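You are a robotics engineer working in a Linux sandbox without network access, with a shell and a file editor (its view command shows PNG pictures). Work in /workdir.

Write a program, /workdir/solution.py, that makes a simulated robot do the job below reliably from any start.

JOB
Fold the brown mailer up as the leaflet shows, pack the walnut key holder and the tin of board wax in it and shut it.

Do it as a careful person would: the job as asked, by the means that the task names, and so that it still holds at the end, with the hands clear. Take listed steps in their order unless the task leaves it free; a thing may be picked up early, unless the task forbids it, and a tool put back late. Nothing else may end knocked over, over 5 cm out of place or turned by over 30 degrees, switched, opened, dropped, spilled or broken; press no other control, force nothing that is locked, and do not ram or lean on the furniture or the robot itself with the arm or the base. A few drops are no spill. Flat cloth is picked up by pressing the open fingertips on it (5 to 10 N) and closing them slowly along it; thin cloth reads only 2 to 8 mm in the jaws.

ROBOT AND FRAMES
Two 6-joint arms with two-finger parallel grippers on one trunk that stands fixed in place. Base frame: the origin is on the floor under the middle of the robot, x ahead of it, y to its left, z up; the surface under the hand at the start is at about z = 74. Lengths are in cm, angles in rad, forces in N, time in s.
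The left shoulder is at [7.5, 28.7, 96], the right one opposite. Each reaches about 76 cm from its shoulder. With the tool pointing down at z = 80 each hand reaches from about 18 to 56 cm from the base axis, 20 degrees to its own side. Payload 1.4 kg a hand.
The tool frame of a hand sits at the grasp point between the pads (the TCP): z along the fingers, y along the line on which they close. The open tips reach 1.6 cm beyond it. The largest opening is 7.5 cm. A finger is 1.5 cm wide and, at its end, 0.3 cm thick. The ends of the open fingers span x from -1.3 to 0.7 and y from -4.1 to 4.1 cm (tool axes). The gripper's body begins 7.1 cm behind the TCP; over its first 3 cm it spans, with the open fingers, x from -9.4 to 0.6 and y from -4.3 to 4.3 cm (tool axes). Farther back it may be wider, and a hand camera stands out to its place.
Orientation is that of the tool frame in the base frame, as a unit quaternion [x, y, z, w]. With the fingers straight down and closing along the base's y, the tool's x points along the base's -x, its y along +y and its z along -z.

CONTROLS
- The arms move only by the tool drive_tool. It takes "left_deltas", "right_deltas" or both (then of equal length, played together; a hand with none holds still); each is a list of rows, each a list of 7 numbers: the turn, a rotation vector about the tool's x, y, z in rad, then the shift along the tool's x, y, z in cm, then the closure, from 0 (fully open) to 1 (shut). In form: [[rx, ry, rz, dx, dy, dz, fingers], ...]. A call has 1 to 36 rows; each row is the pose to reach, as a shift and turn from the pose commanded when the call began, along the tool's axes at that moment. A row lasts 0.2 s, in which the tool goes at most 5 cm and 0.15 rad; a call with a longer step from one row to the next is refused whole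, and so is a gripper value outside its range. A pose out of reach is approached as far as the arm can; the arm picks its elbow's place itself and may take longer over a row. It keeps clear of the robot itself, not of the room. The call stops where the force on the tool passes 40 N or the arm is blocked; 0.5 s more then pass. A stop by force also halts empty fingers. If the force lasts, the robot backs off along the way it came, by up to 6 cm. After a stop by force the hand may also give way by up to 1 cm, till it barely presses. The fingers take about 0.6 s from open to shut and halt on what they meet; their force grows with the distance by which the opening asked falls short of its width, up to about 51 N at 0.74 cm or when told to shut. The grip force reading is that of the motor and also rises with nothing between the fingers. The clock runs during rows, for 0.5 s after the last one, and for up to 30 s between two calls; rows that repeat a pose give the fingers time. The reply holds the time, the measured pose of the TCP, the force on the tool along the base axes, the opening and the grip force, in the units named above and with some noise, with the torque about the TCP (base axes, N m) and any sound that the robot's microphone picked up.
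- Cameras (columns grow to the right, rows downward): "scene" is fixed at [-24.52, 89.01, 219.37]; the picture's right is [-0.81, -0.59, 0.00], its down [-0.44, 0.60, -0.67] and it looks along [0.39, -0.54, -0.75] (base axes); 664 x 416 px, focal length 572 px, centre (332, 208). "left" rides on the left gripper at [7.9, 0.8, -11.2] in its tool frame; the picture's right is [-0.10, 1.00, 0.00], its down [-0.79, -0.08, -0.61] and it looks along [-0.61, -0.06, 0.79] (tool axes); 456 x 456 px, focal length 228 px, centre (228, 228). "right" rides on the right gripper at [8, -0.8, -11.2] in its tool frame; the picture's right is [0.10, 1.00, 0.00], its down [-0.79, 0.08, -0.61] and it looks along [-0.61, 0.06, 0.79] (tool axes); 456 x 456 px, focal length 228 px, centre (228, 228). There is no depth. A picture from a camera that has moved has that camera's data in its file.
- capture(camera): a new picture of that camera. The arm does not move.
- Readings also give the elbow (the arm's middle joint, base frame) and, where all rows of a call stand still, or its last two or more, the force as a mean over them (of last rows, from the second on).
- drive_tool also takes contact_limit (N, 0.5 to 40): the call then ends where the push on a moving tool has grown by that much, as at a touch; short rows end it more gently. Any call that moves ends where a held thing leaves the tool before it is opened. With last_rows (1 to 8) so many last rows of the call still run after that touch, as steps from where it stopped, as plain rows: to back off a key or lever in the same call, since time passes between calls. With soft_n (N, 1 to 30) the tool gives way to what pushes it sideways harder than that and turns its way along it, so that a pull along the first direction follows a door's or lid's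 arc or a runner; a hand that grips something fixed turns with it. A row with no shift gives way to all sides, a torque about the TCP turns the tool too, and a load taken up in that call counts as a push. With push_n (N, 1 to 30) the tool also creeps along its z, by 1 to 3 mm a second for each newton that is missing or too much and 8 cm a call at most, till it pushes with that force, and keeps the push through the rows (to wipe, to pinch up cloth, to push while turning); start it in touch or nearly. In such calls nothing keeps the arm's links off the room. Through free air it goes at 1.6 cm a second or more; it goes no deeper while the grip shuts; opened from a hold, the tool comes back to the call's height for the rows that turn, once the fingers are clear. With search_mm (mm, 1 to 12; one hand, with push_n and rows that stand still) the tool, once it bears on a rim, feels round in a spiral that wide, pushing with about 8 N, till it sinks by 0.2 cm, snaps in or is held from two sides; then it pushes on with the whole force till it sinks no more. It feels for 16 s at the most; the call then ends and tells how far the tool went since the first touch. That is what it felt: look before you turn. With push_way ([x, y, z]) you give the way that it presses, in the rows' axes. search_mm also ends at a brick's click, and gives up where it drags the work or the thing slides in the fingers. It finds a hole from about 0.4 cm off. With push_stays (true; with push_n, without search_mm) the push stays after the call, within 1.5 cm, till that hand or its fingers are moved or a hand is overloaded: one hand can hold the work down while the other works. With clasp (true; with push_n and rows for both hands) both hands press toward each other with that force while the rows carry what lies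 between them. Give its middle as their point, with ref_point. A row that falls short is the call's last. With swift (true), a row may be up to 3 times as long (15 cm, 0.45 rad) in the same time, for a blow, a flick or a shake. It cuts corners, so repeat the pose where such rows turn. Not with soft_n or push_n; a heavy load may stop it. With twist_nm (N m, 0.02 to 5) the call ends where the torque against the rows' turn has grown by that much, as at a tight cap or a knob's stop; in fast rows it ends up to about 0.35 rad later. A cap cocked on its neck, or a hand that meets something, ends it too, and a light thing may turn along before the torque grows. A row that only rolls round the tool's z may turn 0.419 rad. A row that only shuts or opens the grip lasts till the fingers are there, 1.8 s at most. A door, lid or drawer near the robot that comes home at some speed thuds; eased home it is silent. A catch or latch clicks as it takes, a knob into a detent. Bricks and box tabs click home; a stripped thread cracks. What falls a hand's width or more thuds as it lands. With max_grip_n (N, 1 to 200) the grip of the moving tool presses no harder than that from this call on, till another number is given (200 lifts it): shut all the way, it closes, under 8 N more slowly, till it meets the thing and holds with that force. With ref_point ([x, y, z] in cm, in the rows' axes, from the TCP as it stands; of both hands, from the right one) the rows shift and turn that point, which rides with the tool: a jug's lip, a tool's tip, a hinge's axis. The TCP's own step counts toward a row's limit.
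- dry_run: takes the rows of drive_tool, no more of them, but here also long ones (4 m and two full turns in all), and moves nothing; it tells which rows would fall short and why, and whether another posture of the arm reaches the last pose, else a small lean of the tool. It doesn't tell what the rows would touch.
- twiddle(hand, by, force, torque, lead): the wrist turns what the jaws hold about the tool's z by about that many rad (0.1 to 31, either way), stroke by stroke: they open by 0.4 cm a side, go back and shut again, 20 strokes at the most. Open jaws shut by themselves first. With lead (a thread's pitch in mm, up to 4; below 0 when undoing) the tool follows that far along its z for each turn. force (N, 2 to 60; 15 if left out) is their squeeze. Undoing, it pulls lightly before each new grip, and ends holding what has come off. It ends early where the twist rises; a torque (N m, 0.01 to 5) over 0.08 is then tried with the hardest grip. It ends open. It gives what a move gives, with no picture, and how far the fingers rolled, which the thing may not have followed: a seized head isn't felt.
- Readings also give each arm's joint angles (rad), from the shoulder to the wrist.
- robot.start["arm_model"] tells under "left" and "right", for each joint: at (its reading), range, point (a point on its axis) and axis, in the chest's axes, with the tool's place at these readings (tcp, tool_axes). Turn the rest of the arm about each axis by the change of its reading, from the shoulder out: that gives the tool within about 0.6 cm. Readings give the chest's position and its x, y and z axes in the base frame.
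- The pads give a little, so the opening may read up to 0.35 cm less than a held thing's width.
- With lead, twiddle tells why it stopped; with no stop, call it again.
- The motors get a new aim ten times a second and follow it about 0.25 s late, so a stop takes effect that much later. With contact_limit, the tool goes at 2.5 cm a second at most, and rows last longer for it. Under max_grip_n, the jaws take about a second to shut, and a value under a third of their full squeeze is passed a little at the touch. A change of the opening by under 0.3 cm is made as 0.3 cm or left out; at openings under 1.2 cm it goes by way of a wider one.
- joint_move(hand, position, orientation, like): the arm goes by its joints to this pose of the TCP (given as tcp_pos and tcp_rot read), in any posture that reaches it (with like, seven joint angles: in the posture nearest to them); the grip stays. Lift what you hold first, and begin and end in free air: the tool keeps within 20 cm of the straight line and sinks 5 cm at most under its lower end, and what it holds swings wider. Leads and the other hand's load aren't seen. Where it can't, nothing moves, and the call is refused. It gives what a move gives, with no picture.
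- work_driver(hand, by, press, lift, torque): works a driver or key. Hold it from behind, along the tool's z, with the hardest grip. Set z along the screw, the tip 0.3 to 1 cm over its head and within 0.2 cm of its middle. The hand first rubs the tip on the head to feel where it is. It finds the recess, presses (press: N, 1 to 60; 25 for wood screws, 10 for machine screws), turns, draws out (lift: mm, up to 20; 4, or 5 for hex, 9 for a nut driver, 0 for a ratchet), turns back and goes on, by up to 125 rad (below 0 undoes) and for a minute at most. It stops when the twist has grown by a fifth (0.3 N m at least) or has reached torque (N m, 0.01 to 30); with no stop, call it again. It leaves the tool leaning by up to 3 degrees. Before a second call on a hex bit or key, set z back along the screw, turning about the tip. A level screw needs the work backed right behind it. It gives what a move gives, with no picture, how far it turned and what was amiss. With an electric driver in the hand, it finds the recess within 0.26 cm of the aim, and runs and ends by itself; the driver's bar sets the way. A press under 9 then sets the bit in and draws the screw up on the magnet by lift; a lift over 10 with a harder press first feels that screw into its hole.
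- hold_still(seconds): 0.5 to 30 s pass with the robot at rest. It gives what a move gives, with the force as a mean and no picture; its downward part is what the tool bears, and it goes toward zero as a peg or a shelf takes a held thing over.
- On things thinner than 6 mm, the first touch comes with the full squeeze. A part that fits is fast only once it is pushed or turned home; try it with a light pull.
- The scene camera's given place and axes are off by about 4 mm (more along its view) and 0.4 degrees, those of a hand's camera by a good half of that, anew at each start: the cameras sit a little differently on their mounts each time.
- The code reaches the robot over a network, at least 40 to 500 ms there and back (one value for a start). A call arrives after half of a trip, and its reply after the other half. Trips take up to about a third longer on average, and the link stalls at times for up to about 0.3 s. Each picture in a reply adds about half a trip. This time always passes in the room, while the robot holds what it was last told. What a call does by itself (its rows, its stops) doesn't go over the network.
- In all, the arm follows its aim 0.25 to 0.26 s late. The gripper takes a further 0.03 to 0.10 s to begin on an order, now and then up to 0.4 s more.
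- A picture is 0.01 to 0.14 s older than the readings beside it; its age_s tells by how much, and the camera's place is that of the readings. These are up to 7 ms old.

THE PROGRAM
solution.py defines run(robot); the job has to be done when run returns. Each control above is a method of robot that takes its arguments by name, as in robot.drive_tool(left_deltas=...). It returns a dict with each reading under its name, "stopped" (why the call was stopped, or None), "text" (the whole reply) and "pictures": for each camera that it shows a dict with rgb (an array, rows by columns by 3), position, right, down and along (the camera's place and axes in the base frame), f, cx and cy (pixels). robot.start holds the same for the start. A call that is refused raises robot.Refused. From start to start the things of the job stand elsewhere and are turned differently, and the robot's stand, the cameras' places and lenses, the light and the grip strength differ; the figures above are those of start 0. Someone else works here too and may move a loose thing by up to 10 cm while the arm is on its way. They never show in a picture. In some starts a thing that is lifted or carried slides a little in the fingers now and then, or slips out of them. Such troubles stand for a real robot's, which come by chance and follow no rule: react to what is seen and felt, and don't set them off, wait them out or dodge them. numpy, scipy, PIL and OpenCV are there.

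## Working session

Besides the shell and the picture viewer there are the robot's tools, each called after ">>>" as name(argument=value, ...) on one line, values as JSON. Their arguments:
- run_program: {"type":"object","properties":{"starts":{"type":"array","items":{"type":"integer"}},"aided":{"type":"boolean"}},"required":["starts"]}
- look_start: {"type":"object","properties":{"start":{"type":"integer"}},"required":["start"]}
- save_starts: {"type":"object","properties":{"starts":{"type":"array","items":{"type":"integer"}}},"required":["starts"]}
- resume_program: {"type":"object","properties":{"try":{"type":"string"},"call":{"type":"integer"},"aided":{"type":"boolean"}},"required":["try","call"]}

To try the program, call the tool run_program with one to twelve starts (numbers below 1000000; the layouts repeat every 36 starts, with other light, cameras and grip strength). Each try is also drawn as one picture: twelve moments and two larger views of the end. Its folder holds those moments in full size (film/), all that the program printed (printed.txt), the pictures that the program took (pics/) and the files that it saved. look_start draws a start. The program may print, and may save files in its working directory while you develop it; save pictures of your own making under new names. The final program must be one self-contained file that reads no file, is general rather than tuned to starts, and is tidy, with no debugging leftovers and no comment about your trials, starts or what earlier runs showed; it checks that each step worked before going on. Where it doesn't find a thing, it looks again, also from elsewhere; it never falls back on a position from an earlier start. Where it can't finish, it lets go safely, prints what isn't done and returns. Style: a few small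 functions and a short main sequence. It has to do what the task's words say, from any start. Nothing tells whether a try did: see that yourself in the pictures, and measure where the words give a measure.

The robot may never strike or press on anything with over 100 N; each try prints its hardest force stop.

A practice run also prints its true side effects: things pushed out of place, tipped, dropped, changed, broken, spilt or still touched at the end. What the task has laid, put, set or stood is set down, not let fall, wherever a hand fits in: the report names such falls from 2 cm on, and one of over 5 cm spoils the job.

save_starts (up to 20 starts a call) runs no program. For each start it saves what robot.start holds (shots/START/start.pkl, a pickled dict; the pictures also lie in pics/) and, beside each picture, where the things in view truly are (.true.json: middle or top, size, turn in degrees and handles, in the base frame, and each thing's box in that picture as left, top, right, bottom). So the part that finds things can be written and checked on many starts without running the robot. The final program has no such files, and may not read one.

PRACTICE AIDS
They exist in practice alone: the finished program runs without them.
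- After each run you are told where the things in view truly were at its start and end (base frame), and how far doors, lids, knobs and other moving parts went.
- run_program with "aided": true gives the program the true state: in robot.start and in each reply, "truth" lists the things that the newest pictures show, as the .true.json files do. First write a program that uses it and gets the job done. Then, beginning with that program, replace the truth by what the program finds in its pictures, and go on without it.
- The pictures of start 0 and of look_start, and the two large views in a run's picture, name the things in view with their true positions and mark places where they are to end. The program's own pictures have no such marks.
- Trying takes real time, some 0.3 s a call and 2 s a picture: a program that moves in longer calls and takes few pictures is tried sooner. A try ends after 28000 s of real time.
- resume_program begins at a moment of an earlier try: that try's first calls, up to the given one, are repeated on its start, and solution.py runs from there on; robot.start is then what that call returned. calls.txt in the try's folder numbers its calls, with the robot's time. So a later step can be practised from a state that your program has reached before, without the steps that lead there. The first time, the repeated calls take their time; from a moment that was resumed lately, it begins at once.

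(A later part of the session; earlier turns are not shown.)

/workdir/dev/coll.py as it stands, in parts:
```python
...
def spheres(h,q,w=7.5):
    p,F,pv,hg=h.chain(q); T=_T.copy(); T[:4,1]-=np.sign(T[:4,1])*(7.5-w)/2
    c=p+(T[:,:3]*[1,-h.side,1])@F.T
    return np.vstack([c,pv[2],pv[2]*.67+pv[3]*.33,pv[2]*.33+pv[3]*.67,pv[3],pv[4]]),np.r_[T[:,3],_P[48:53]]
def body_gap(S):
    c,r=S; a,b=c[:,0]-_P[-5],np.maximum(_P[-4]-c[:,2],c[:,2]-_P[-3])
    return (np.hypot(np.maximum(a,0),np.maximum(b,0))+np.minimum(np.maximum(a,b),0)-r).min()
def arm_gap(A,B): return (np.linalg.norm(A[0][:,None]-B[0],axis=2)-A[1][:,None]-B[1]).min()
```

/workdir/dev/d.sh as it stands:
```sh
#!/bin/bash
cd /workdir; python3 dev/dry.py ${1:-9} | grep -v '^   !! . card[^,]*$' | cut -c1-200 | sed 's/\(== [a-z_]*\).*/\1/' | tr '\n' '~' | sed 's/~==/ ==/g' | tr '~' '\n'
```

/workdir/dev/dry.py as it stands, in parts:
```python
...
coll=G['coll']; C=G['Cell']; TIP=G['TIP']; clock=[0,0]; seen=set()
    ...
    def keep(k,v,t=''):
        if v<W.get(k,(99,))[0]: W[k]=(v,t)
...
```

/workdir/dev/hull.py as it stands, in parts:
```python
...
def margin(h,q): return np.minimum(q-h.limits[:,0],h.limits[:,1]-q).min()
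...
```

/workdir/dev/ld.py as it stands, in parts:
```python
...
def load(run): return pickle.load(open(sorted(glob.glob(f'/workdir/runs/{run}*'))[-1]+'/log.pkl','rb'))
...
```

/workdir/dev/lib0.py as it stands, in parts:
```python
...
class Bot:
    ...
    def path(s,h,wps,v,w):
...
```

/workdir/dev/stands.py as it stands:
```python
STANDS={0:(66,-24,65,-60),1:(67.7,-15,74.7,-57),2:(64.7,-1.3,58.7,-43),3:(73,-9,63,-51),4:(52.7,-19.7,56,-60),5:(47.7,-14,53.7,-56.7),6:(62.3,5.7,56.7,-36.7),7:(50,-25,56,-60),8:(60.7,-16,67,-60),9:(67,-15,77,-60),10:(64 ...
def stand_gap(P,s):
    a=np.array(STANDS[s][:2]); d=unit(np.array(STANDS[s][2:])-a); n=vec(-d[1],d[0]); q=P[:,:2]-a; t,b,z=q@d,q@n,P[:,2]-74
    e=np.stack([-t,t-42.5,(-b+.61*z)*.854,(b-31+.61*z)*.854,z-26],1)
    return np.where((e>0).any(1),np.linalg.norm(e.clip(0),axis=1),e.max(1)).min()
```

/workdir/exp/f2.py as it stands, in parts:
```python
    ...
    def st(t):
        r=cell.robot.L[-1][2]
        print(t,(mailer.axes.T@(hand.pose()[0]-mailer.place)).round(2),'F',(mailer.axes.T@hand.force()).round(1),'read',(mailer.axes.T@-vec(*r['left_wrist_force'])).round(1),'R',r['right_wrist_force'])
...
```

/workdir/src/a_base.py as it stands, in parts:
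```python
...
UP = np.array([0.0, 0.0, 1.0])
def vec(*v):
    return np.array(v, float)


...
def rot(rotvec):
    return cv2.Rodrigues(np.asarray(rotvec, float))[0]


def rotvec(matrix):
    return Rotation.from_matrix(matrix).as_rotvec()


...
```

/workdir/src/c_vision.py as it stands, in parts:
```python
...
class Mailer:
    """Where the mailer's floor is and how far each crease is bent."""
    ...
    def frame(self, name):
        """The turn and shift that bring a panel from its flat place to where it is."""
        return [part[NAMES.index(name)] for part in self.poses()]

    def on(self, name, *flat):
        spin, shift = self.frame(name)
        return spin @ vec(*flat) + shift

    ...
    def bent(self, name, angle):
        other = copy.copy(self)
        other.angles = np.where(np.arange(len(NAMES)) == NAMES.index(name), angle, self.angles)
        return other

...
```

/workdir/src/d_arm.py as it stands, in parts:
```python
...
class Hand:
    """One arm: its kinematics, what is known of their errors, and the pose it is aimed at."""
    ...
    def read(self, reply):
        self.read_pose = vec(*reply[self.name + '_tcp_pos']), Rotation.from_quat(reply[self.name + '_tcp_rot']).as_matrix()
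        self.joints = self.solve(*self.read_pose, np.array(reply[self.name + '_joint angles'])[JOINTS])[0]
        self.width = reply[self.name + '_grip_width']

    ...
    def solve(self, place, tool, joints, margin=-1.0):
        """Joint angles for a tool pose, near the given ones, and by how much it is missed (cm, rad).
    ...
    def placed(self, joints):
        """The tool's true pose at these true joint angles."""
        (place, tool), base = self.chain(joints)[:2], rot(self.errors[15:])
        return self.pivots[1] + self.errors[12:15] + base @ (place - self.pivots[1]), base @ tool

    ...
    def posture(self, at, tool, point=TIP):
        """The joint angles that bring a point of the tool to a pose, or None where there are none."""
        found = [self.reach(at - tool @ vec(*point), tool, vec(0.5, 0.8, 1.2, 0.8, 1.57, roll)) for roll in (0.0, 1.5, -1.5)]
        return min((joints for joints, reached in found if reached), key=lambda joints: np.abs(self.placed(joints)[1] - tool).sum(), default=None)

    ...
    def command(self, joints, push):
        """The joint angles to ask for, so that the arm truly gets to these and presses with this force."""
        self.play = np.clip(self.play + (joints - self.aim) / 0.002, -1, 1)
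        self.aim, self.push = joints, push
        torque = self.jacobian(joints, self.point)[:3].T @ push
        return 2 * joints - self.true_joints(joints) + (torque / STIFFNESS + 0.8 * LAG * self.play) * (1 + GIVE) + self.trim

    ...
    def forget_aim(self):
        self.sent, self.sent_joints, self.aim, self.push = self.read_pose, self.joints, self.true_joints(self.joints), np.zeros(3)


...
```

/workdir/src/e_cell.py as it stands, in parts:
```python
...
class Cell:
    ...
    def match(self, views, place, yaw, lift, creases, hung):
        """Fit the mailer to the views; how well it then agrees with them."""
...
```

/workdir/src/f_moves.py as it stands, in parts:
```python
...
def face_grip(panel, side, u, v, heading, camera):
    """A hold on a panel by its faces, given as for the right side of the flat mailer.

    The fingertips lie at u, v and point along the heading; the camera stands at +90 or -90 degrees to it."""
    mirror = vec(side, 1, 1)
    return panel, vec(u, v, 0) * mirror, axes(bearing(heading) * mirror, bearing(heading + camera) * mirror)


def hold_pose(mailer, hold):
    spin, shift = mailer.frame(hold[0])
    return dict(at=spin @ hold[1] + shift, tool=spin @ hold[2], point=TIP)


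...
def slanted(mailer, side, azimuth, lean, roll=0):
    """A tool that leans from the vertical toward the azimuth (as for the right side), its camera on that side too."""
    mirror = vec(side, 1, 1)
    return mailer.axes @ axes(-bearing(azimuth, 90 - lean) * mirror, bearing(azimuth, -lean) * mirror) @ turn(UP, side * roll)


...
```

View /workdir/runs/066_start4/film.png

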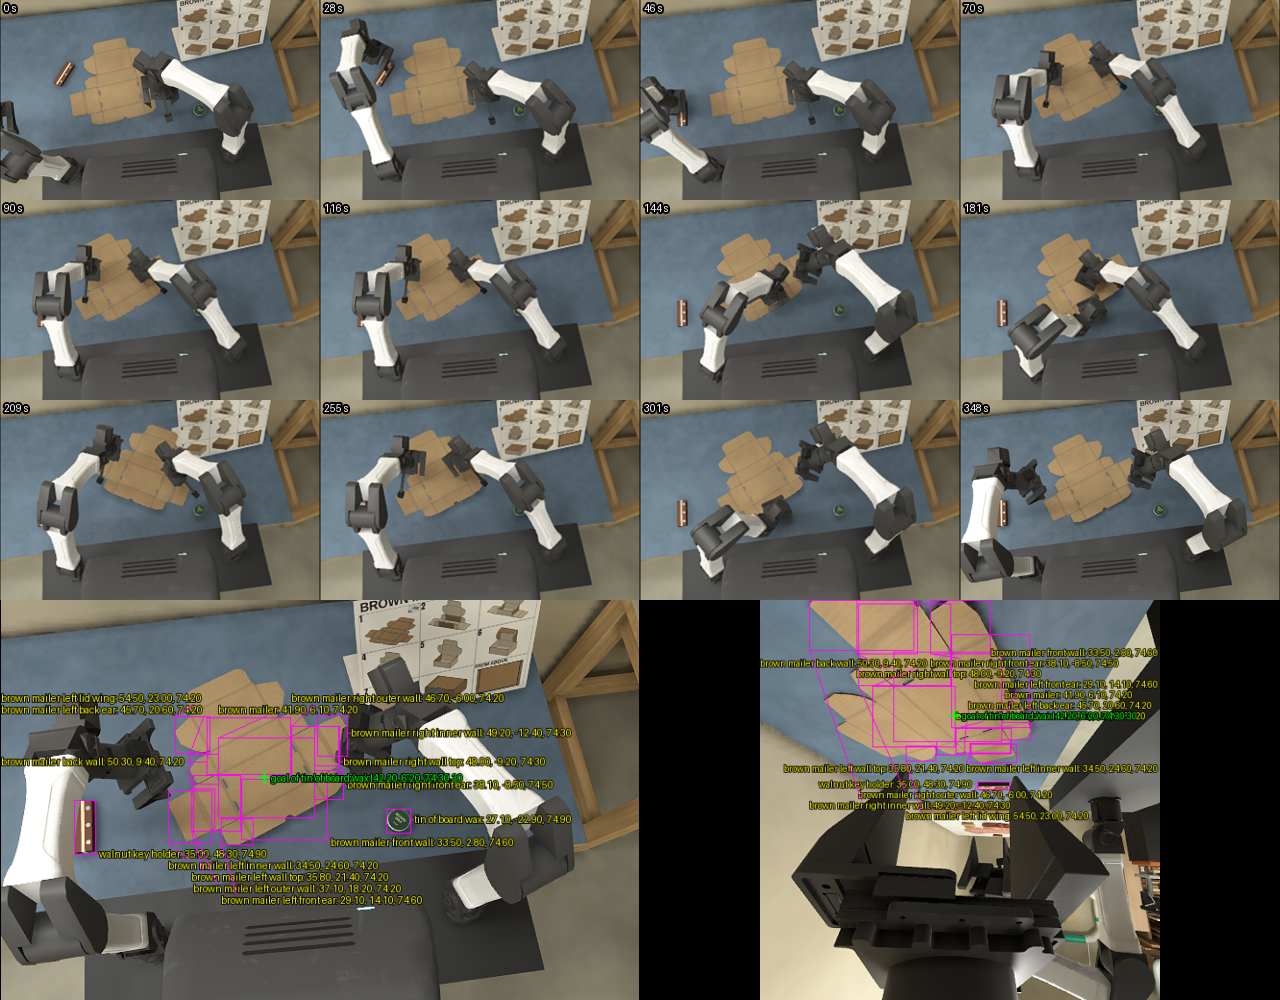

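```bash
cd /workdir && cat dev/ld.py dev/dry.py dev/hull.py dev/lg.py
```

```text
import glob,pickle,sys,time
for f in sorted(glob.glob('/workdir/src/[a-y]_*.py')): exec(compile(open(f).read(),f,'exec'))
np.set_printoptions(precision=2,suppress=True,linewidth=200)
def draw(m,view,sc=1):
    im=cv2.resize(view.rgb[:,:,::-1].clip(0,255).astype(np.uint8),None,fx=sc,fy=sc,interpolation=cv2.INTER_CUBIC)
    _,px,n,pan,beh=m.edges(view)
    for p,b in zip(px,beh): cv2.circle(im,tuple(np.int32((p+.5)*sc*16-8)),12,(0,255,0) if b else (0,0,255),-1,cv2.LINE_AA,4)
    return im
def sheet(ims,cols,out='/workdir/view/a.png'):
    h=max(i.shape[0] for i in ims);w=max(i.shape[1] for i in ims)
    ims=[cv2.copyMakeBorder(i,0,h-i.shape[0],0,w-i.shape[1],0) for i in ims]
    while len(ims)%cols: ims.append(ims[0]*0)
    cv2.imwrite(out,np.vstack([np.hstack(ims[i:i+cols]) for i in range(0,len(ims),cols)]))
exec(open('/workdir/dev/dbg.py').read())
def load(run): return pickle.load(open(sorted(glob.glob(f'/workdir/runs/{run}*'))[-1]+'/log.pkl','rb'))
class Replay:
    """feeds the logged readings and commands into a Cell; yields at captures"""
    def __init__(s,L): s.L=L; s.start=L[0][2]; s.Refused=Exception; s.cur=None; s.T={t['name']:t for t in s.start.get('truth',[])}
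    def capture(s,camera): return s.cur
    def walk(s,c):
        for i,(n,k,r) in enumerate(s.L[1:],1):
            if n=='drive_tool':
                for h,hd in c.hands.items():
                    if h+'_deltas' in k:
                        p,R=hd.sent; q=hd.sent_joints
                        for row in np.array(k[h+'_deltas']): P=(p+R@row[3:6],R@rot(row[:3])); q=hd.solve(*P,q)[0]
                        hd.sent=P; hd.sent_joints=q
                    hd.read(r)
            if n=='capture':
                s.cur=r
                for t in r.get('truth',[]): s.T[t['name']]=t
                yield i,k['camera']
# kinematic dry run of solution.py: python3 dev/dry.py START
import sys,pickle,json,glob,os,traceback,numpy as np
from scipy.spatial.transform import Rotation
s=sys.argv[1]; G={}
exec(compile(open('/workdir/solution.py').read(),'solution.py','exec'),G); exec(open('/workdir/dev/hull.py').read(),G)
st=pickle.load(open(f'/workdir/shots/{s}/start.pkl','rb'))
st['truth']=[t for f in glob.glob(f'/workdir/shots/{s}/pics/*.true.json') for t in json.load(open(f))['things']]
coll=G['coll']; C=G['Cell']; TIP=G['TIP']; clock=[0,0]; seen=set()
def move(c,steps,speed=3.0,**k):
    plans={}
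    for h,way in steps.items():
        A=[]; cmd=h.command; h.command=lambda q,p,A=A,cmd=cmd:(A.append((q,h.gap)),cmd(q,p))[1]
        try: rows=h.plan(way,speed)
        finally: del h.command
        h.deltas(rows); plans[h]=A
    st=[f for f in traceback.extract_stack() if f.filename=='solution.py' and f.name not in('run','<dictcomp>','work','attempt')]
    W={}; n=max(map(len,plans.values())); clock[0]+=.9+.2*n; pts=G['cloud'](c.mailer) if c.mailer else None
    def keep(k,v,t=''):
        if v<W.get(k,(99,))[0]: W[k]=(v,t)
    for i in range(n):
        Q={h:(plans[h][min(i,len(plans[h])-1)] if h in plans else (h.aim,h.gap)) for h in c.hands.values()}
        S={h:coll.spheres(h,*Q[h]) for h in Q}; keep('arms',coll.arm_gap(*S.values())-1)
        for h in Q:
            at,R=h.placed(Q[h][0]); at=at+R@TIP; N=h.name[0]
            if h in plans and i%2==0: keep(N+' stand',stand_gap(hand_pts(at,R,Q[h][1],S[h]),int(s)%36))
            if h in plans: keep(N+' body',coll.body_gap(S[h])-1); keep(N+' table',G['table_gap'](h,at,R,Q[h][1])-1); keep(N+' joint',G['margin'](h,Q[h][0])*10)
            if pts is not None and not any(f.name=='carry' for f in st):
                g,t=G['card_gap'](c.mailer,h,at,R,max(Q[h][1],.3),pts=pts)
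                if h in plans and not(t.startswith('tip') and g>-.7): keep(N+' card',g,t)
    bad={k:v for k,v in W.items() if v[0]<.7}
    key=tuple(f.lineno for f in st)
    if bad and key not in seen: seen.add(key); print('   !!',', '.join(f'{k} {v:.1f} {t}' for k,(v,t) in bad.items()),' '.join(f'{f.name}:{f.lineno}' for f in st))
    for h in plans:
        h.joints=h.aim-(h.true_joints(h.aim)-h.aim); h.sent_joints=h.joints; h.width=(c.wares[h].width if h.gap==0 and any(f.name in('pick','convey') for f in st) else max(h.gap,.27)) if k.get('max_grip_n',200)>20 else 6.3
class Fake: Refused=type('R',(Exception,),{}); start=st
exec(open('/workdir/dev/stands.py').read()); unit,vec=G['unit'],G['vec']
def hand_pts(at,R,gap,S):
    V=np.array([(x,s*(t+gap/2),z) for x,t,z in G['_F'][0]+G['_F'][1] for s in(1,-1)]+G['_B'][0]+G['_B'][1]+[(8.7+a,b,-12.2+d) for a in(-2.2,2.2) for b in(-3,3) for d in(-2.2,2.2)])
    W=S[0][-5:]; r=S[1][-5:,None]; return np.vstack([(V-TIP)@R.T+at,W+r*(1,0,0),W+r*(0,-1,0),W+r*(.7,-.7,0)])
T={t['name']:t for t in st['truth']}
def look(c,*a,**k):
    clock[1]+=2; f=sys._getframe(1)
    if f.f_code.co_name=='push_over': c.mailer=c.mailer.bent(f.f_locals['panel'],f.f_locals['sprung'])
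    return []
def search(c,views):
    c.mailer=G['true_mailer'](T)
    for it in c.wares.values(): t=[t for n,t in T.items() if it.name in n][0]; it.place=vec(*t['centre'][:2],74); it.yaw=t['yaw']
def tm(s,views,blank):
    P=G['TOP_VIEW']; a,b,c,d=STANDS[int(sys.argv[1])%36]; v=G['View'](st['pictures']['scene']); bare=v.sample(v.tan,v.project(P)[0])<.2; s.edge=min((17,22,27,32),key=lambda e:abs(e-P[0,np.argmax(bare.mean(0)>.2),0]))
    s.room=np.min([np.linalg.norm(P[...,:2]-p,axis=2) for p in np.linspace((a,b),(c,d),30)],0)
class V: camera='left'; locate=lambda s:(0,0,0)
C.look=look; C.search=search; C.move=move; C.fit=lambda *a,**k:100; C.find_fingertips=lambda *a:0; C.picture=lambda *a:clock.__setitem__(1,clock[1]+1) or V()
def note(c,tag,h=None): m=c.mailer; tag.startswith('==') and print(tag,m.place.round(1),round(m.yaw))
C.note=note; G['TableMap'].__init__=tm; G['Item'].spotted=lambda s,v:True; G['Log'].save=lambda s:0; G['DRY']=True; _t=C.told; C.told=lambda c,w,i=None:i or _t(c,w)
G['run'](Fake()); print('dry time %.0f s, %d pictures'%tuple(clock))
# clearance of a hand from the card, the table, the robot; needs ld.py loaded
from scipy.spatial import ConvexHull
import sys; sys.path.insert(0,'/workdir/dev'); import coll
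def _pl(v): return np.unique(ConvexHull(np.array(v,float)).equations.round(5),axis=0)
_F=[[(x,t,1.6) for x in(-.6,.6) for t in(0,.3)]+[(x,t,-2.5) for x in(-4.5,.6) for t in(0,1.)],
    [(x,t,-2.5) for x in(-4.5,.6) for t in(0,1.)]+[(x,t,z) for x in(-10.2,.6) for t in(.2,2.3) for z in(-5.3,-7.1)]]
_B=[[(x,y,z) for x in(-9.4,.6) for y in(-4.3,4.3) for z in(-7.1,-10.1)],
    [(-4.3+3*np.cos(a),3*np.sin(a),z) for a in np.arange(8)*np.pi/4 for z in(-10,-22)]]
_FP,_BP=[_pl(v) for v in _F],[_pl(v) for v in _B]
_g=np.stack(np.meshgrid(np.arange(-23,23.1,.5),np.arange(-12.1,29.3,.5)),-1).reshape(-1,2); _i=panel_at(_g)
CP=np.vstack([np.c_[_g[_i>=0],np.zeros((_i>=0).sum())],EDGE_POINT]); CI=np.r_[_i[_i>=0],EDGE_PANEL]
def cloud(m):
    T,S=m.poses(); return np.einsum('nij,nj->ni',T[CI],CP[:])+S[CI]
def sd(P,E): return (P@E[:,:3].T+E[:,3]).max(1)
def card_gap(m,h,at,tool,gap,point=TIP,skip=(),pts=None):
    P=((cloud(m) if pts is None else pts)-at)@tool+point
    Q=P.copy(); Q[:,1]=np.abs(Q[:,1])-gap/2
    f=[sd(Q,E) for E in _FP]; sk=np.isin(CI,[NAMES.index(n) for n in skip])
    parts={'tip':np.where(sk,9,f[0]),'fing':np.where(sk,9,f[1]),'palm':sd(P,_BP[0]),'mot':sd(P,_BP[1]),'cam':np.linalg.norm(P-[8.7,-.8*h.side,-12.2],axis=1)-2.9}
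    k=min(parts,key=lambda k:parts[k].min()); return parts[k].min()-.15,k+':'+short(NAMES[CI[parts[k].argmin()]])
def table_gap(h,at,tool,gap,point=TIP):
    V=np.array([(x,s*(t+gap/2),z) for x,t,z in _F[1] for s in(1,-1)]+_B[0]+_B[1])
    return min(((V-point)@tool.T+at)[:,2].min(),(tool@(vec(8.7,-.8*h.side,-12.2)-point)+at)[2]-2.9)-74
def margin(h,q): return np.minimum(q-h.limits[:,0],h.limits[:,1]-q).min()
def check(h,seq,other=None,skip=(),point=TIP,verbose=False):
    """seq of (mailer, at, tool, gap) -> worst card, table, body, other arm, joint margin"""
    q=None; W=dict(card=(99,''),table=99,body=99,arm=99,joint=9)
    for m,at,tool,gap in seq:
        if q is None: q=h.posture(at,tool,point); ok=q is not None
        else: q,ok=h.reach(at-tool@point,tool,q)
        r=dict(card=card_gap(m,h,at,tool,gap,point,skip),table=table_gap(h,at,tool,gap,point),body=99,arm=99,joint=-1)
        if ok:
            S=coll.spheres(h,q,gap); r.update(body=coll.body_gap(S),joint=margin(h,q),arm=coll.arm_gap(S,other) if other else 99)
        else: q=None
        if verbose: print(show(r),q)
        W={k:min(W[k],r[k]) for k in W}
    W['q']=q; return W
def show(W): return f"card {W['card'][0]:4.1f} {W['card'][1]:10s} table {W['table']:4.1f} body {W['body']:4.1f} arm {W['arm']:4.1f} joint {W['joint']:.2f}"
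def score(W): return min(W['card'][0],W['table']-1.5,W['body']-1.5,W['arm']-1.5,W['joint']*10)
_st=pickle.load(open('/workdir/shots/9/start.pkl','rb')); HL,HR=Hand(_st,'left'),Hand(_st,'right')
def gp(m,name,u,v,heading,cam):
    """fingers point along heading (deg, flat plane); cam=+1: camera to the left of the heading"""
    spin,shift=m.frame(name)
    return spin@vec(u,v,0)+shift,spin@axes(bearing(heading),bearing(heading+90*cam))
def state(x,y,yaw,**k):
    m=Mailer(x,y,yaw)
    for n,a in k.items():
        for N in NAMES:
            if short(N)==n or (not isinstance(N,str) and short(N)[1:]==n): m=m.bent(N,a)
    return m
# python3 dev/lg.py RUN lo hi : readings by call
exec(open('/workdir/dev/ld.py').read())
L=load(sys.argv[1]); lo,hi=int(sys.argv[2]),int(sys.argv[3])
for n,k,r in L[1:]:
    if r and lo<=r['n']<=hi and n!='capture':
        for h in('left','right'):
            if h+'_deltas' in k: print(r['n'],h[0],len(k[h+'_deltas']),np.array(r[h+'_tcp_pos']),'F',np.array(r[h+'_wrist_force']),'w',r[h+'_grip_width'],r[h+'_grip_force'],(r['stopped'] or '')[:40],[l for l in r['text'].split('\n') if 'sound' in l.lower() or 'hear' in l.lower()])
```

View /workdir/view/a.png

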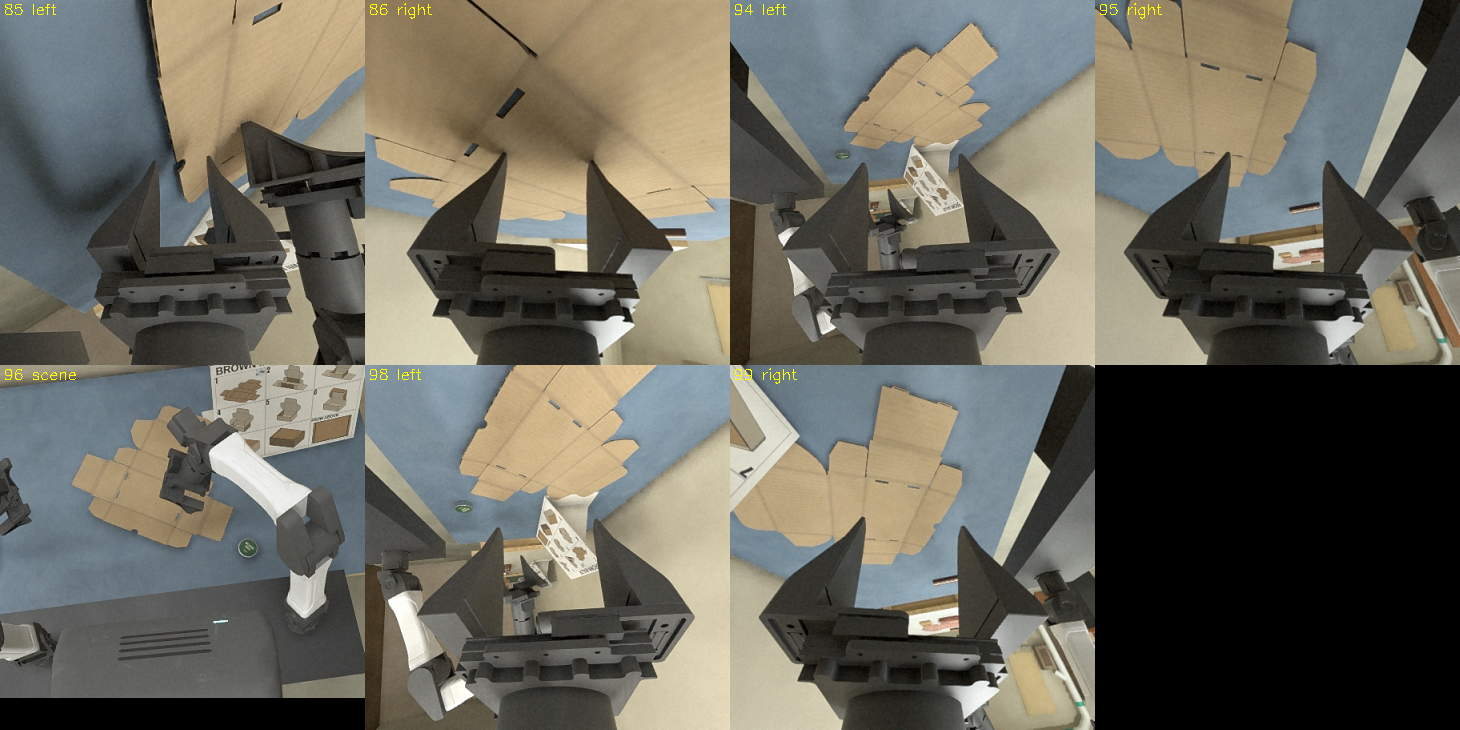

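```bash
cd /workdir && python3 dev/lg.py 066_start4 44 47; python3 dev/lg.py 066_start4 82 93; python3 dev/lg.py 066_start4 100 100;  python3 dev/lg.py 066_start4 159 161; cat dev/coll.py; grep -h 'under\|slid\|pinch\|raised:.*front' runs/0[3-6]*/printed.txt | cut -c1-170 | head -24
```

```text
44 l 5 [48.4  22.88 77.42] F [-0.4 -1.1  1.2] w 0.0 39.0  []
44 r 5 [46.35  1.95 77.34] F [0.3 0.2 1.5] w 0.0 41.8  []
45 l 7 [48.28 22.91 75.88] F [ 1.  -0.1  9.1] w 0.0 39.4  []
45 r 7 [46.3   1.97 75.99] F [ 0.1 -0.8  8.5] w 0.0 41.6  []
46 l 26 [47.89 22.41 75.99] F [3.7 0.9 3. ] w 0.0 39.1  []
46 r 26 [46.85  1.48 75.97] F [-7.  -1.1 11.2] w 0.0 41.3  []
47 l 7 [47.93 22.59 82.96] F [ 0.7  0.1 -1.9] w 7.5 0.1  []
47 r 7 [46.65  1.43 82.8 ] F [ 0.2 -0.4 -1.5] w 7.49 0.1  []
82 l 12 [30.19  7.23 78.42] F [0.2 0.5 0.9] w 4.0 0.1  []
83 r 13 [44.44  5.95 77.59] F [-4.7 -3.9  0.4] w 6.5 0.0  []
84 r 10 [44.22  6.21 75.74] F [-1.2 -2.3 20.8] w 6.5 0.1  []
87 l 4 [30.63  7.83 77.22] F [-0.3 -0.7  1.5] w 4.0 0.1  []
88 l 3 [30.73  7.76 77.15] F [-0.1 -0.8  0.8] w 4.0 0.0  []
89 l 8 [31.33  8.13 76.94] F [-14.7   2.1  16.8] w 4.0 0.2  []
90 l 12 [32.96  9.03 78.72] F [-5.6 -1.  -2.8] w 4.04 1.9  []
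91 l 11 [32.97  9.03 78.72] F [-4.9 -2.  -3.6] w 4.04 2.6  []
92 r 11 [44.24  6.21 75.73] F [-1.4 -2.1 20.5] w 6.49 0.0  []
93 l 17 [ 37.28  29.88 100.76] F [ 0.5 -0.7 -0.8] w 7.5 0.0  []
93 r 17 [36.71 -8.7  94.73] F [2.1 1.2 0.4] w 7.49 0.0  []
100 l 13 [56.4   9.3  82.71] F [-0.1  0.6 -1.2] w 0.0 41.6 stopped in row 12 (right hand): the forc []
100 r 13 [ 39.03 -15.21  76.18] F [ 1.  -0.4  0.6] w 0.0 0.0 stopped in row 12 (right hand): the forc []
159 l 16 [47.8  18.72 79.31] F [1.3 0.2 1.4] w 0.0 38.4  []
159 r 16 [39.99 -7.03 75.8 ] F [-3.3 -0.2 26.9] w 0.0 42.3  []
160 l 7 [46.57 19.14 76.17] F [ 0.6 -0.8  2.3] w 0.0 38.3  []
160 r 7 [39.53 -7.35 75.14] F [-3.4  0.  39.5] w 0.0 42.8  []
161 l 26 [46.55 19.76 76.16] F [-0.1  0.9  0.7] w 0.0 37.8 stopped in row 4 (right hand): the force []
161 r 26 [39.97 -7.19 76.14] F [1.4 1.6 3.6] w 0.0 0.0 stopped in row 4 (right hand): the force []
import numpy as np
_P=np.load('/workdir/dev/coll.npy'); _T=_P[:48].reshape(-1,4); _T=_T[_T[:,3]>0]
def spheres(h,q,w=7.5):
    p,F,pv,hg=h.chain(q); T=_T.copy(); T[:4,1]-=np.sign(T[:4,1])*(7.5-w)/2
    c=p+(T[:,:3]*[1,-h.side,1])@F.T
    return np.vstack([c,pv[2],pv[2]*.67+pv[3]*.33,pv[2]*.33+pv[3]*.67,pv[3],pv[4]]),np.r_[T[:,3],_P[48:53]]
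def body_gap(S):
    c,r=S; a,b=c[:,0]-_P[-5],np.maximum(_P[-4]-c[:,2],c[:,2]-_P[-3])
    return (np.hypot(np.maximum(a,0),np.maximum(b,0))+np.minimum(np.maximum(a,b),0)-r).min()
def arm_gap(A,B): return (np.linalg.norm(A[0][:,None]-B[0],axis=2)-A[1][:,None]-B[1]).min()
under 6.4
under 6.6 [ 1.98  6.19 -4.93]
[26] pinch: [44.6  1.4  0.1] -76 t0 true [44.8  1.3  0.2] -76 t0 front=9/10
[39] pinch: [45.7  1.2  0.2] -76 t0 true [45.7  0.9  1.9] -76 t9 front=32/20 back=0/4
[39] == pinch: [45.7  1.2  0.2] -76 t0 true [45.7  0.9  1.9] -76 t9 front=32/20 back=0/4
[19] == slide: [45.7  2.8  0.1] -67 t0 true [46.   2.7  0.2] -66 t0 
[32] pinch: [45.8  2.7  0.1] -67 t0 true [46.   2.6  0.2] -66 t0 front=12/11
[32] == pinch: [45.8  2.7  0.1] -67 t0 true [46.   2.6  0.2] -66 t0 front=12/11
[41] under: [45.7  3.   0.2] -66 t0 true [46.   2.6  0.1] -66 t0 front=12/11 | tip [ -3.1 -11.    1.2] F [  7.   9. -15.] w 3.98
[44] raised: [46.1  3.2  0.2] -68 t0 true [46.4  2.8  0.1] -68 t0 front=50/50 | tip [-3.3 -7.1  3.9] F [ 2.  9. -5.] w 4.05
[184] raised: [41.7  2.   0.2] -87 t0 true [42.2  1.8  0.2] -87 t0 q[125  18] front=88/88 back=57/58 Rfe=79/78 Rbe=75/76 Lfe=79/81 Lbe=79/78 Lo=18/17 | tip [-20.3  -0.8  
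[194] raised: [42.6  2.6  0.3] -88 t0 true [43.   2.2  0.2] -89 t0 q[131   7] front=88/87 back=92/91 Rfe=77/77 Rbe=88/86 Lfe=76/77 Lbe=83/84 Lo=16/16 | tip [-19.9  -2.3  
[250] raised: [42.6  2.7  0.6] -88 t3 true [42.8  2.6  0.7] -88 t3 q[364  30] front=87/88 back=91/91 Rfe=77/77 Rbe=87/84 Lfe=77/90 Lbe=83/90 Lo=88/90 Lt=88/95 Li=91/86 | 
[388] pinched: [44.5  5.3  0.2] -85 t1 true [45.   5.   0.1] -86 t0 q[313 102] front=89/90 back=92/90 lid=58/59 tuck=97/69 Rfe=78/90 Rbe=86/90 Ro=90/90 Rt=95/93 Ri=85/86 
[388] pinched: [43.2  5.7  0.2] -91 t1 true [43.6  5.5  0.1] -92 t0 q[184  15] front=91/90 back=90/91 lid=60/56 tuck=98/104 Rfe=78/90 Rbe=87/90 Ro=90/90 Rt=96/93 Ri=84/86
[388] pinched: [42.5  5.5  0.2] -93 t1 true [42.9  5.3  0.1] -94 t0 q[197   9] front=91/90 back=90/91 lid=57/55 tuck=98/105 Rfe=78/90 Rbe=87/90 Ro=90/90 Rt=97/93 Ri=84/86
[37] slid: [42.7 10.5  0.2] -69 t0 true [43.1 10.7  0.2] -69 t0 q[381   9] 
[43] slid: [43.  10.2  0.2] -66 t0 true [43.4 10.4  0.2] -66 t0 q[394  37] 
[49] slid: [43.  10.1  0.2] -65 t0 true [43.5 10.3  0.2] -65 t0 q[398  47] 
[55] slid: [43.1 10.   0.2] -64 t0 true [43.5 10.2  0.2] -64 t0 q[400  51] 
[61] slid: [43.1 10.   0.2] -64 t0 true [43.5 10.2  0.2] -64 t0 q[402  55] 
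[67] slid: [43.1  9.9  0.2] -64 t0 true [43.5 10.2  0.2] -64 t0 q[401  51] 
[81] pinch: [42.9  9.8  0.2] -64 t0 true [43.4 10.1  0.2] -64 t0 q[373  12] 
[89] under: [42.9 10.2  0.2] -64 t0 true [43.4 10.1  0.1] -64 t0 q[309  64]  | tip [ -3.1 -10.9   1.1] F [  9.  12. -22.] w 4.0
```

```bash
cd /workdir && cat > /tmp/a.py <<'E'
exec(open('/workdir/dev/ld.py').read())
L=load('066_start4')
for n,k,r in L[1:]:
    if r and r['n'] in (90,161): print(r['n'],[k for k in r if k not in('text',)][:40] if r['n']==90 else ''); print('\n'.join(l for l in r['text'].split('\n') if not re.match(r'\s*(left|right)_|chest|truth',l))[:900])
E
python3 /tmp/a.py; grep -l joint_move runs/*/calls.txt | head
```

```text
90 ['stopped', 't', 'left_tcp_pos', 'left_tcp_rot', 'left_wrist_force', 'left_ft_torque', 'left_grip_width', 'left_grip_force', 'left_joint angles', 'left_elbow', 'left hand out of reach, approached as far as the arm can', 'right_tcp_pos', 'right_tcp_rot', 'right_wrist_force', 'right_ft_torque', 'right_grip_width', 'right_grip_force', 'right_joint angles', 'right_elbow', "left joints allow a turn about the tool's z of", 'chest position', 'chest axes', 'truth', 'pictures', 'n']
t: 178.9
left hand out of reach, approached as far as the arm can: row 4 (row 4: the arm would meet the other arm; short by 0.6 cm and 0.0 rad)
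left joints allow a turn about the tool's z of: [1.396, -2.793]
161 
t: 335.3
left joints allow a turn about the tool's z of: [1.92, -2.269]
right joints allow a turn about the tool's z of: [2.094, -2.094]
stops so far: 2, the hardest at 40 N
stopped in row 4 (right hand): the force on the tool passed its limit at 40 N (the readings are from after the stop); the commanded pose is now the measured one
```

```bash
cd /workdir && cat > /tmp/a.py <<'E'
exec(open('/workdir/dev/ld.py').read())
import os
seen=0
for d in sorted(glob.glob('runs/*')):
    if not os.path.exists(d+'/log.pkl'): continue
    try: L=pickle.load(open(d+'/log.pkl','rb'))
    except Exception as e: continue
    for n,k,r in L[1:]:
        if isinstance(r,dict) and n=='drive_tool':
            for l in r['text'].split('\n'):
                if 'out of reach' in l and seen<14: seen+=1; print(d[5:],r.get('n'),max(len(v) for kk,v in k.items() if 'deltas' in kk),l[:260].replace('out of reach, approached as far as the arm can',''))
E
python3 /tmp/a.py
```

```text
012_start9 None 8 right hand : row 6 (row 6: joint 4 at its end (1 is at the shoulder); short by 0.5 cm and 0.0 rad)
012_start9 None 8 left hand : row 6 (row 6: joint 4 at its end (1 is at the shoulder); short by 1.1 cm and 0.122 rad)
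012_start9 None 12 right hand : row 9 (row 9: joint 4 at its end (1 is at the shoulder); short by 0.2 cm and 0.07 rad)
012_start9 None 1 right hand : row 1 (row 1: joint 4 at its end (1 is at the shoulder); short by 0.9 cm and 0.017 rad)
012_start9 None 12 left hand : row 4 (row 4: joint 4 at its end (1 is at the shoulder); short by 3.5 cm and 0.052 rad)
012_start9 None 1 left hand : row 1 (row 1: joint 4 at its end (1 is at the shoulder); short by 0.4 cm and 0.035 rad)
012_start9 None 10 right hand : row 5 (row 5: joint 4 at its end (1 is at the shoulder); short by 1.4 cm and 0.035 rad)
012_start9 None 6 left hand : row 2 (row 2: joint 3 at its end (1 is at the shoulder); short by 2.8 cm and 0.087 rad)
012_start9 None 9 right hand : row 8 (row 8: joint 6 at its end (1 is at the shoulder); short by 0.4 cm and 0.035 rad)
012_start9 None 1 right hand : row 1 (row 1: joint 6 at its end (1 is at the shoulder); short by 0.7 cm and 0.035 rad)
025_start27 None 6 right hand : row 3 (row 3: the arm would meet the robot's body; short by 2.6 cm and 0.105 rad)
032_start15 None 14 left hand : row 8 (row 8: the arm would meet the robot's body; short by 0.7 cm and 0.14 rad)
033_start9 None 9 left hand : row 5 (row 5: the arm would meet the robot's body; short by 0.4 cm and 0.0 rad)
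066_start4 90 12 left hand : row 4 (row 4: the arm would meet the other arm; short by 0.6 cm and 0.0 rad)
```

```bash
cd /workdir && cat > /tmp/a.py <<'E'
exec(open('/workdir/dev/ld.py').read())
L=pickle.load(open('runs/012_start9/log.pkl','rb')); st=L[0][2]
S={h:(vec(*st[h+'_tcp_pos']),Rotation.from_quat(st[h+'_tcp_rot']).as_matrix()) for h in('left','right')}; i=0
for n,k,r in L[1:]:
    if n=='drive_tool':
        i+=1
        for h in S:
            if h+'_deltas' in k:
                p,R=S[h]; row=np.array(k[h+'_deltas'][-1]); S[h]=(p+R@row[3:6],R@rot(row[:3]))
                f=[l[-45:] for l in r['text'].split('\n') if h+' hand out of reach' in l]
                if h=='left': print(i,h,len(k[h+'_deltas']),(np.array(r[h+'_tcp_pos'])-S[h][0]).round(1),rotvec(Rotation.from_quat(r[h+'_tcp_rot']).as_matrix()@S[h][1].T).round(2),f)
E
python3 /tmp/a.py | head -30
```

```text
1 left 8 [ 0.2 -0.   7.3] [ 0.01 -0.02 -0.01] []
2 left 5 [ 0.1 -0.   7.2] [ 0.01 -0.02 -0.01] []
4 left 6 [0.1 0.2 5.5] [0.01 0.01 0.  ] []
5 left 8 [-0.3  0.4  7.7] [-0.09 -0.08 -0.07] ['the shoulder); short by 1.1 cm and 0.122 rad)']
6 left 1 [-0.3  0.2  7.6] [-0.09 -0.07 -0.08] []
7 left 9 [0.  1.2 5.8] [-0.07 -0.06 -0.07] []
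8 left 1 [-0.4  1.2  6.1] [-0.08 -0.04 -0.07] []
9 left 9 [-0.   1.1  6.8] [-0.07 -0.07 -0.08] []
10 left 1 [0.2 0.8 6.3] [-0.08 -0.05 -0.07] []
11 left 12 [2.1 2.5 5.7] [-0.09 -0.05  0.36] []
12 left 1 [2.1 2.4 5.9] [-0.09 -0.05  0.35] []
13 left 12 [-6.3 10.5  5.5] [ 0.09 -0.11  0.35] ['the shoulder); short by 3.5 cm and 0.052 rad)']
14 left 1 [-6.6 10.8  5.6] [ 0.1  -0.13  0.35] ['the shoulder); short by 0.4 cm and 0.035 rad)']
15 left 7 [-6.   5.9  3.9] [ 0.09 -0.11  0.34] []
16 left 1 [-5.9  5.7  3.6] [ 0.1  -0.11  0.34] []
17 left 5 [-10.5   6.6   5. ] [ 0.1  -0.12  0.35] []
18 left 1 [-10.    6.3   4.7] [ 0.09 -0.12  0.34] []
19 left 9 [-8.9  9.5  5.6] [ 0.1  -0.11  0.34] []
20 left 1 [-8.2  9.7  6. ] [ 0.1  -0.13  0.34] []
21 left 8 [-6.2  5.   3.5] [ 0.08 -0.14  0.35] []
22 left 1 [-6.5  5.5  3.1] [ 0.09 -0.1   0.34] []
23 left 9 [-8.   9.1  5. ] [ 0.1  -0.1   0.35] []
24 left 1 [-7.7  9.5  5.1] [ 0.09 -0.11  0.34] []
25 left 6 [-4.9  6.3  4. ] [ 0.09 -0.13  0.34] []
26 left 1 [-5.4  6.9  3.5] [ 0.09 -0.11  0.34] []
27 left 10 [-7.   5.4 -0.1] [-0.35 -0.07  0.87] []
28 left 1 [-7.2  5.7 -0.4] [-0.34 -0.06  0.86] []
29 left 11 [-6.   3.1  0.3] [-0.32 -0.07  0.87] []
30 left 1 [-6.5  3.8 -0.1] [-0.33 -0.06  0.86] []
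31 left 9 [-3.8  2.8  0.9] [-0.33 -0.07  0.88] []
```

```bash
cd /workdir && dev/d.sh 4 | cut -c1-220 | head -50
```

```text
== survey
edge 17 bench [40. 10.] == park_l
   !! arms -0.2  fold_front:1077 unpin:1012 == fold_front_l == fold_back_l
   !! arms 0.2  stand_front:1139 push_over:948
   !! arms 0.2  stand_front:1139 push_over:950 == stand_front_r == turn_ears_in_l == turn_ears_in_r
   !! l table 0.5 , l card 0.7 fing:Li fold_side:1245 raise_side:1198 == fold_side_l == fold_side_r == pack_l == pack_r == fold_wing_r == fold_wing_l == fold_tuck_l == shut_lid_l
DONE
dry time 590 s, 162 pictures
```

```bash
cd /workdir && cat > dev/cg.py <<'E'
# arm gaps by the logged commands: cg.py RUN lo hi
exec(open('/workdir/dev/ld.py').read()); sys.path.insert(0,'/workdir/dev'); import coll
L=load(sys.argv[1]); lo,hi=map(int,sys.argv[2:4]); st=L[0][2]; H={h:Hand(st,h) for h in('left','right')}; W={h:7.5 for h in H}
for n,k,r in L[1:]:
    if n=='joint_move': hd=H[k['hand']]; hd.sent=vec(*k['position']),Rotation.from_quat(k['orientation']).as_matrix(); hd.read(r); hd.sent_joints=hd.solve(*hd.sent,hd.joints)[0]
    if n!='drive_tool': continue
    N=max(len(v) for kk,v in k.items() if 'deltas' in kk); P={h:H[h].sent for h in H}; out=[]; meas={h:H[h].joints for h in H}
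    for i in range(N):
        for h,hd in H.items():
            if h+'_deltas' in k:
                row=np.array(k[h+'_deltas'][i]); p,R=P[h]; hd.sent=(p+R@row[3:6],R@rot(row[:3])); hd.sent_joints=hd.solve(*hd.sent,hd.sent_joints)[0]; W[h]=7.5*(1-row[6])
        if lo<=r['n']<=hi: out.append((coll.arm_gap(*[coll.spheres(H[h],H[h].sent_joints,W[h]) for h in H]),coll.arm_gap(*[coll.spheres(H[h],H[h].sent_joints if h+'_deltas' in k else meas[h],W[h]) for h in H])))
    for hd in H.values():
        hd.read(r)
        if r['stopped']: hd.forget_aim()
    if out: print(r['n'],[kk[0] for kk in k if 'deltas' in kk],np.array(out).T.round(1),[l[-75:] for l in r['text'].split('\n') if 'out of reach' in l])
    if r['n']>hi: break
E
python3 dev/cg.py 066_start4 83 90
```

```text
83 ['r'] [[10.5  8.9  6.6  6.   5.7  4.3  3.4  3.9  5.1  6.8  6.   6.   6. ]
 [10.1  8.5  6.3  5.8  5.3  4.   3.2  3.8  5.2  6.7  5.6  5.6  5.6]] []
84 ['r'] [[5.8 5.6 5.5 4.4 4.  3.8 3.  2.6 2.6 2.6]
 [5.5 5.4 5.3 4.2 3.7 3.8 2.9 2.3 2.3 2.3]] []
87 ['l'] [[2.5 2.2 2.2 2.2]
 [5.3 5.6 5.6 5.6]] []
88 ['l'] [[2.  2.  2. ]
 [5.4 5.4 5.4]] []
89 ['l'] [[1.8 1.7 1.5 1.4 1.3 1.2 1.2 1.2]
 [5.3 5.1 4.8 4.4 4.1 4.  4.  4. ]] []
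90 ['l'] [[-0.3 -0.5 -0.7 -0.8 -0.8 -0.8 -0.8 -0.6 -0.4 -0.1 -0.1 -0.1]
 [ 2.1  2.   2.1  2.1  1.6  1.1  0.7  0.7  0.6  0.4  0.4  0.4]] ['ow 4 (row 4: the arm would meet the other arm; short by 0.6 cm and 0.0 rad)']
```

```bash
cd /workdir && python3 - <<'E'
s=open('dev/dry.py').read()
s=s.replace("h.command=lambda q,p,A=A,cmd=cmd:(A.append((q,h.gap)),cmd(q,p))[1]","h.command=lambda q,p,A=A,cmd=cmd:(A.append((q,h.gap,cmd(q,p))),A[-1][2])[1]")
s=s.replace("if h in plans else (h.aim,h.gap)) for h","if h in plans else (h.aim,h.gap,getattr(h,'cq',h.aim))) for h")
s=s.replace("S={h:coll.spheres(h,*Q[h]) for h in Q}; keep('arms',coll.arm_gap(*S.values())-1)","S={h:coll.spheres(h,*Q[h][:2]) for h in Q}; SC={h:coll.spheres(h,Q[h][2],Q[h][1]) for h in Q}; keep('arms',min(coll.arm_gap(*S.values()),coll.arm_gap(*SC.values()))-1)")
s=s.replace("keep(N+' body',coll.body_gap(S[h])-1)","keep(N+' body',min(coll.body_gap(S[h]),coll.body_gap(SC[h]))-1)")
s=s.replace("keep(N+' joint',G['margin'](h,Q[h][0])*10)","keep(N+' joint',G['margin'](h,Q[h][0])*10); keep(N+' cjoint',G['margin'](h,Q[h][2])*10+.5)")
s=s.replace("        h.joints=h.aim-","        h.cq=plans[h][-1][2]; h.joints=h.aim-")
open('dev/dry.py','w').write(s)
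E
dev/d.sh 4 | cut -c1-220 | head -50
```

```text
== survey
edge 17 bench [40. 10.] == park_l
   !! arms 0.5  fold_front:1076 scoop_front:1033
   !! arms 0.1  fold_front:1076 scoop_front:1035
   !! arms -1.6  fold_front:1076 scoop_front:1037
   !! arms -0.7  fold_front:1076 scoop_front:1041
   !! arms -1.6  fold_front:1076 scoop_front:1042 shut:846
   !! arms -0.8  fold_front:1077 unpin:1012
   !! arms 0.7  fold_front:1078 stand_by:841 == fold_front_l == fold_back_l
   !! arms 0.2  stand_front:1139 push_over:948
   !! arms 0.2  stand_front:1139 push_over:950 == stand_front_r == turn_ears_in_l == turn_ears_in_r
   !! l table 0.5 , l card 0.7 fing:Li fold_side:1245 raise_side:1198 == fold_side_l == fold_side_r == pack_l == pack_r == fold_wing_r == fold_wing_l == fold_tuck_l == shut_lid_l
DONE
dry time 590 s, 162 pictures
```

```bash
cd /workdir && cat > /tmp/a.py <<'E'
exec(open('/workdir/dev/ld.py').read()); exec(open('/workdir/dev/hull.py').read()); exec(open('/workdir/dev/stands.py').read())
def cmd(h,at,tool,point,push):
    q=h.posture(at,tool,point)
    if q is None: return None
    h.point=vec(*point); h.aim=q; h.play=np.zeros(6); return q,h.command(q,vec(*push))
def left(m):
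    tool=hold_pose(m.bent('front',58),face_grip('front',-1,0,0,118,-90))['tool']; lower=-np.sign(tool[2,1]); out=[]
    for angle,depth in((15,1.7),(30,1.9),(45,2.3),(58,2.9)):
        wall=m.bent('front',angle); lift=wall.frame('front')[0]@vec(0,4,(11+.35*angle)/6)
        at=wall.on('front',-3.5,-12.2,-.15)+depth*m.bent('front',58).frame('front')[0][:,1]
        out+=[coll.spheres(HL,q,4) for q in cmd(HL,at,tool,(.6,lower*2,1.6),lift)]
    return out
M=[Mailer(x,y,yaw) for x,y in((44,8),(46.5,8),(44,16)) for yaw in(-63,-48)]; LS=[left(m) for m in M]; R=[]
for u,v,az,lean,gap in product((4,6,7.5),(0,-2,1.5),(-75,-55,-35,-15),(24,31,40),(3,6.5)):
    w=[];j=[]
    for m,ls in zip(M,LS):
        tool=slanted(m,1,az,lean); r=cmd(HR,m.at(u,v,.15),tool,(.6,0,1.6),-18*UP)
        if r is None or np.linalg.norm(rotvec(HR.placed(r[0])[1]@tool.T))>.03: w=[-9];j=[0]; break
        w+=[coll.arm_gap(coll.spheres(HR,q,gap),s) for q in r for s in ls]; j+=[margin(HR,q) for q in r]
    R.append((round(min(w),1),round(min(j),2),u,v,az,lean,gap))
R.sort(reverse=True)
for r in R[:22]+[r for r in R if r[2:]==(4,0,-55,31,6.5)]: print(*r,end=' | ')
print(); 
for r in [r for r in R if r[3]==0 and r[6]==6.5 and r[0]>1]: print(*r,end=' | ')
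E
python3 /tmp/a.py
```

```text
4.1 0.38 7.5 1.5 -35 40 6.5 | 4.1 0.38 7.5 1.5 -35 40 3 | 3.4 0.75 7.5 1.5 -55 40 6.5 | 3.4 0.75 7.5 1.5 -55 40 3 | 3.3 0.82 7.5 0 -55 40 6.5 | 3.3 0.82 7.5 0 -55 40 3 | 3.2 0.65 7.5 0 -35 40 6.5 | 3.2 0.65 7.5 0 -35 40 3 | 3.2 0.46 6 1.5 -35 40 6.5 | 3.2 0.46 6 1.5 -35 40 3 | 3.0 0.11 7.5 0 -35 31 6.5 | 3.0 0.11 7.5 0 -35 31 3 | 2.8 0.91 7.5 -2 -55 40 6.5 | 2.8 0.91 7.5 -2 -55 40 3 | 2.7 0.66 6 0 -35 40 6.5 | 2.7 0.66 6 0 -35 40 3 | 2.5 0.77 7.5 -2 -35 40 6.5 | 2.5 0.77 7.5 -2 -35 40 3 | 2.5 0.61 7.5 -2 -35 31 6.5 | 2.5 0.61 7.5 -2 -35 31 3 | 2.5 0.45 7.5 1.5 -55 31 6.5 | 2.5 0.45 7.5 1.5 -55 31 3 | -0.6 0.69 4 0 -55 31 6.5 | 
3.3 0.82 7.5 0 -55 40 6.5 | 3.2 0.65 7.5 0 -35 40 6.5 | 3.0 0.11 7.5 0 -35 31 6.5 | 2.7 0.66 6 0 -35 40 6.5 | 2.4 0.68 7.5 0 -55 31 6.5 | 2.0 0.83 6 0 -55 40 6.5 | 1.7 0.89 7.5 0 -75 40 6.5 | 1.7 0.15 6 0 -35 31 6.5 | 1.1 0.69 6 0 -55 31 6.5 | 
```

```bash
cd /workdir && python3 dev/cg.py 066_start4 91 93; python3 dev/cg.py 066_start4 153 156 | cut -c1-200
```

```text
91 ['l'] [[-0.3 -0.3 -0.3 -0.3 -0.3  0.5  1.4  2.6  3.9  3.9  3.9]
 [ 0.1  0.1  0.1  0.1  0.1  0.7  1.3  2.7  3.3  3.3  3.3]] [' 1 (row 1: the arm would meet the other arm; short by 0.5 cm and 0.017 rad)']
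92 ['r'] [[3.9 3.9 3.9 3.9 3.9 3.6 3.7 4.  4.7 4.7 4.7]
 [0.5 0.5 0.5 0.5 0.5 1.4 1.8 2.8 3.4 3.4 3.4]] ['ow 1 (row 1: the arm would meet the other arm; short by 0.4 cm and 0.0 rad)']
93 ['l', 'r'] [[ 5.   5.1  5.3  5.6  8.5 12.5 16.3 19.9 20.8 21.9 23.3 24.9 26.7 28.7 30.7 30.7 30.7]
 [ 5.   5.1  5.3  5.6  8.5 12.5 16.3 19.9 20.8 21.9 23.3 24.9 26.7 28.7 30.7 30.7 30.7]] []
153 ['l'] [[ 0.9 -0.1 -0.5 -0.7 -0.8 -0.9 -0.9 -0.9 -0.7 -0.4 -0.2 -0.2 -0.2]
 [ 3.8  2.8  2.5  2.4  2.5  2.2  1.9  1.5  1.2  1.1  0.8  0.8  0.8]] [' 2 (row 2: the arm would meet the other arm; short by 0.4 cm and 0.017 rad)']
154 ['l'] [[0.3 0.3 0.3 0.3 0.3 0.7 1.3 2.3 3.6 3.6 3.6]
 [1.4 1.4 1.4 1.4 1.4 2.4 3.2 3.8 4.1 4.1 4.1]] []
155 ['r'] [[3.5 3.5 3.5 3.5 3.5 3.5 3.7 4.3 5.1 5.1 5.1]
 [4.2 4.1 4.1 4.1 4.1 4.3 4.6 5.2 5.9 5.9 5.9]] []
156 ['l', 'r'] [[ 4.2  4.5  6.   5.9  7.6 11.2 15.5 17.3 19.5 22.  24.7 27.6 27.6 27.6]
 [ 4.2  4.5  6.   5.9  7.6 11.2 15.5 17.3 19.5 22.  24.7 27.6 27.6 27.6]] []
```

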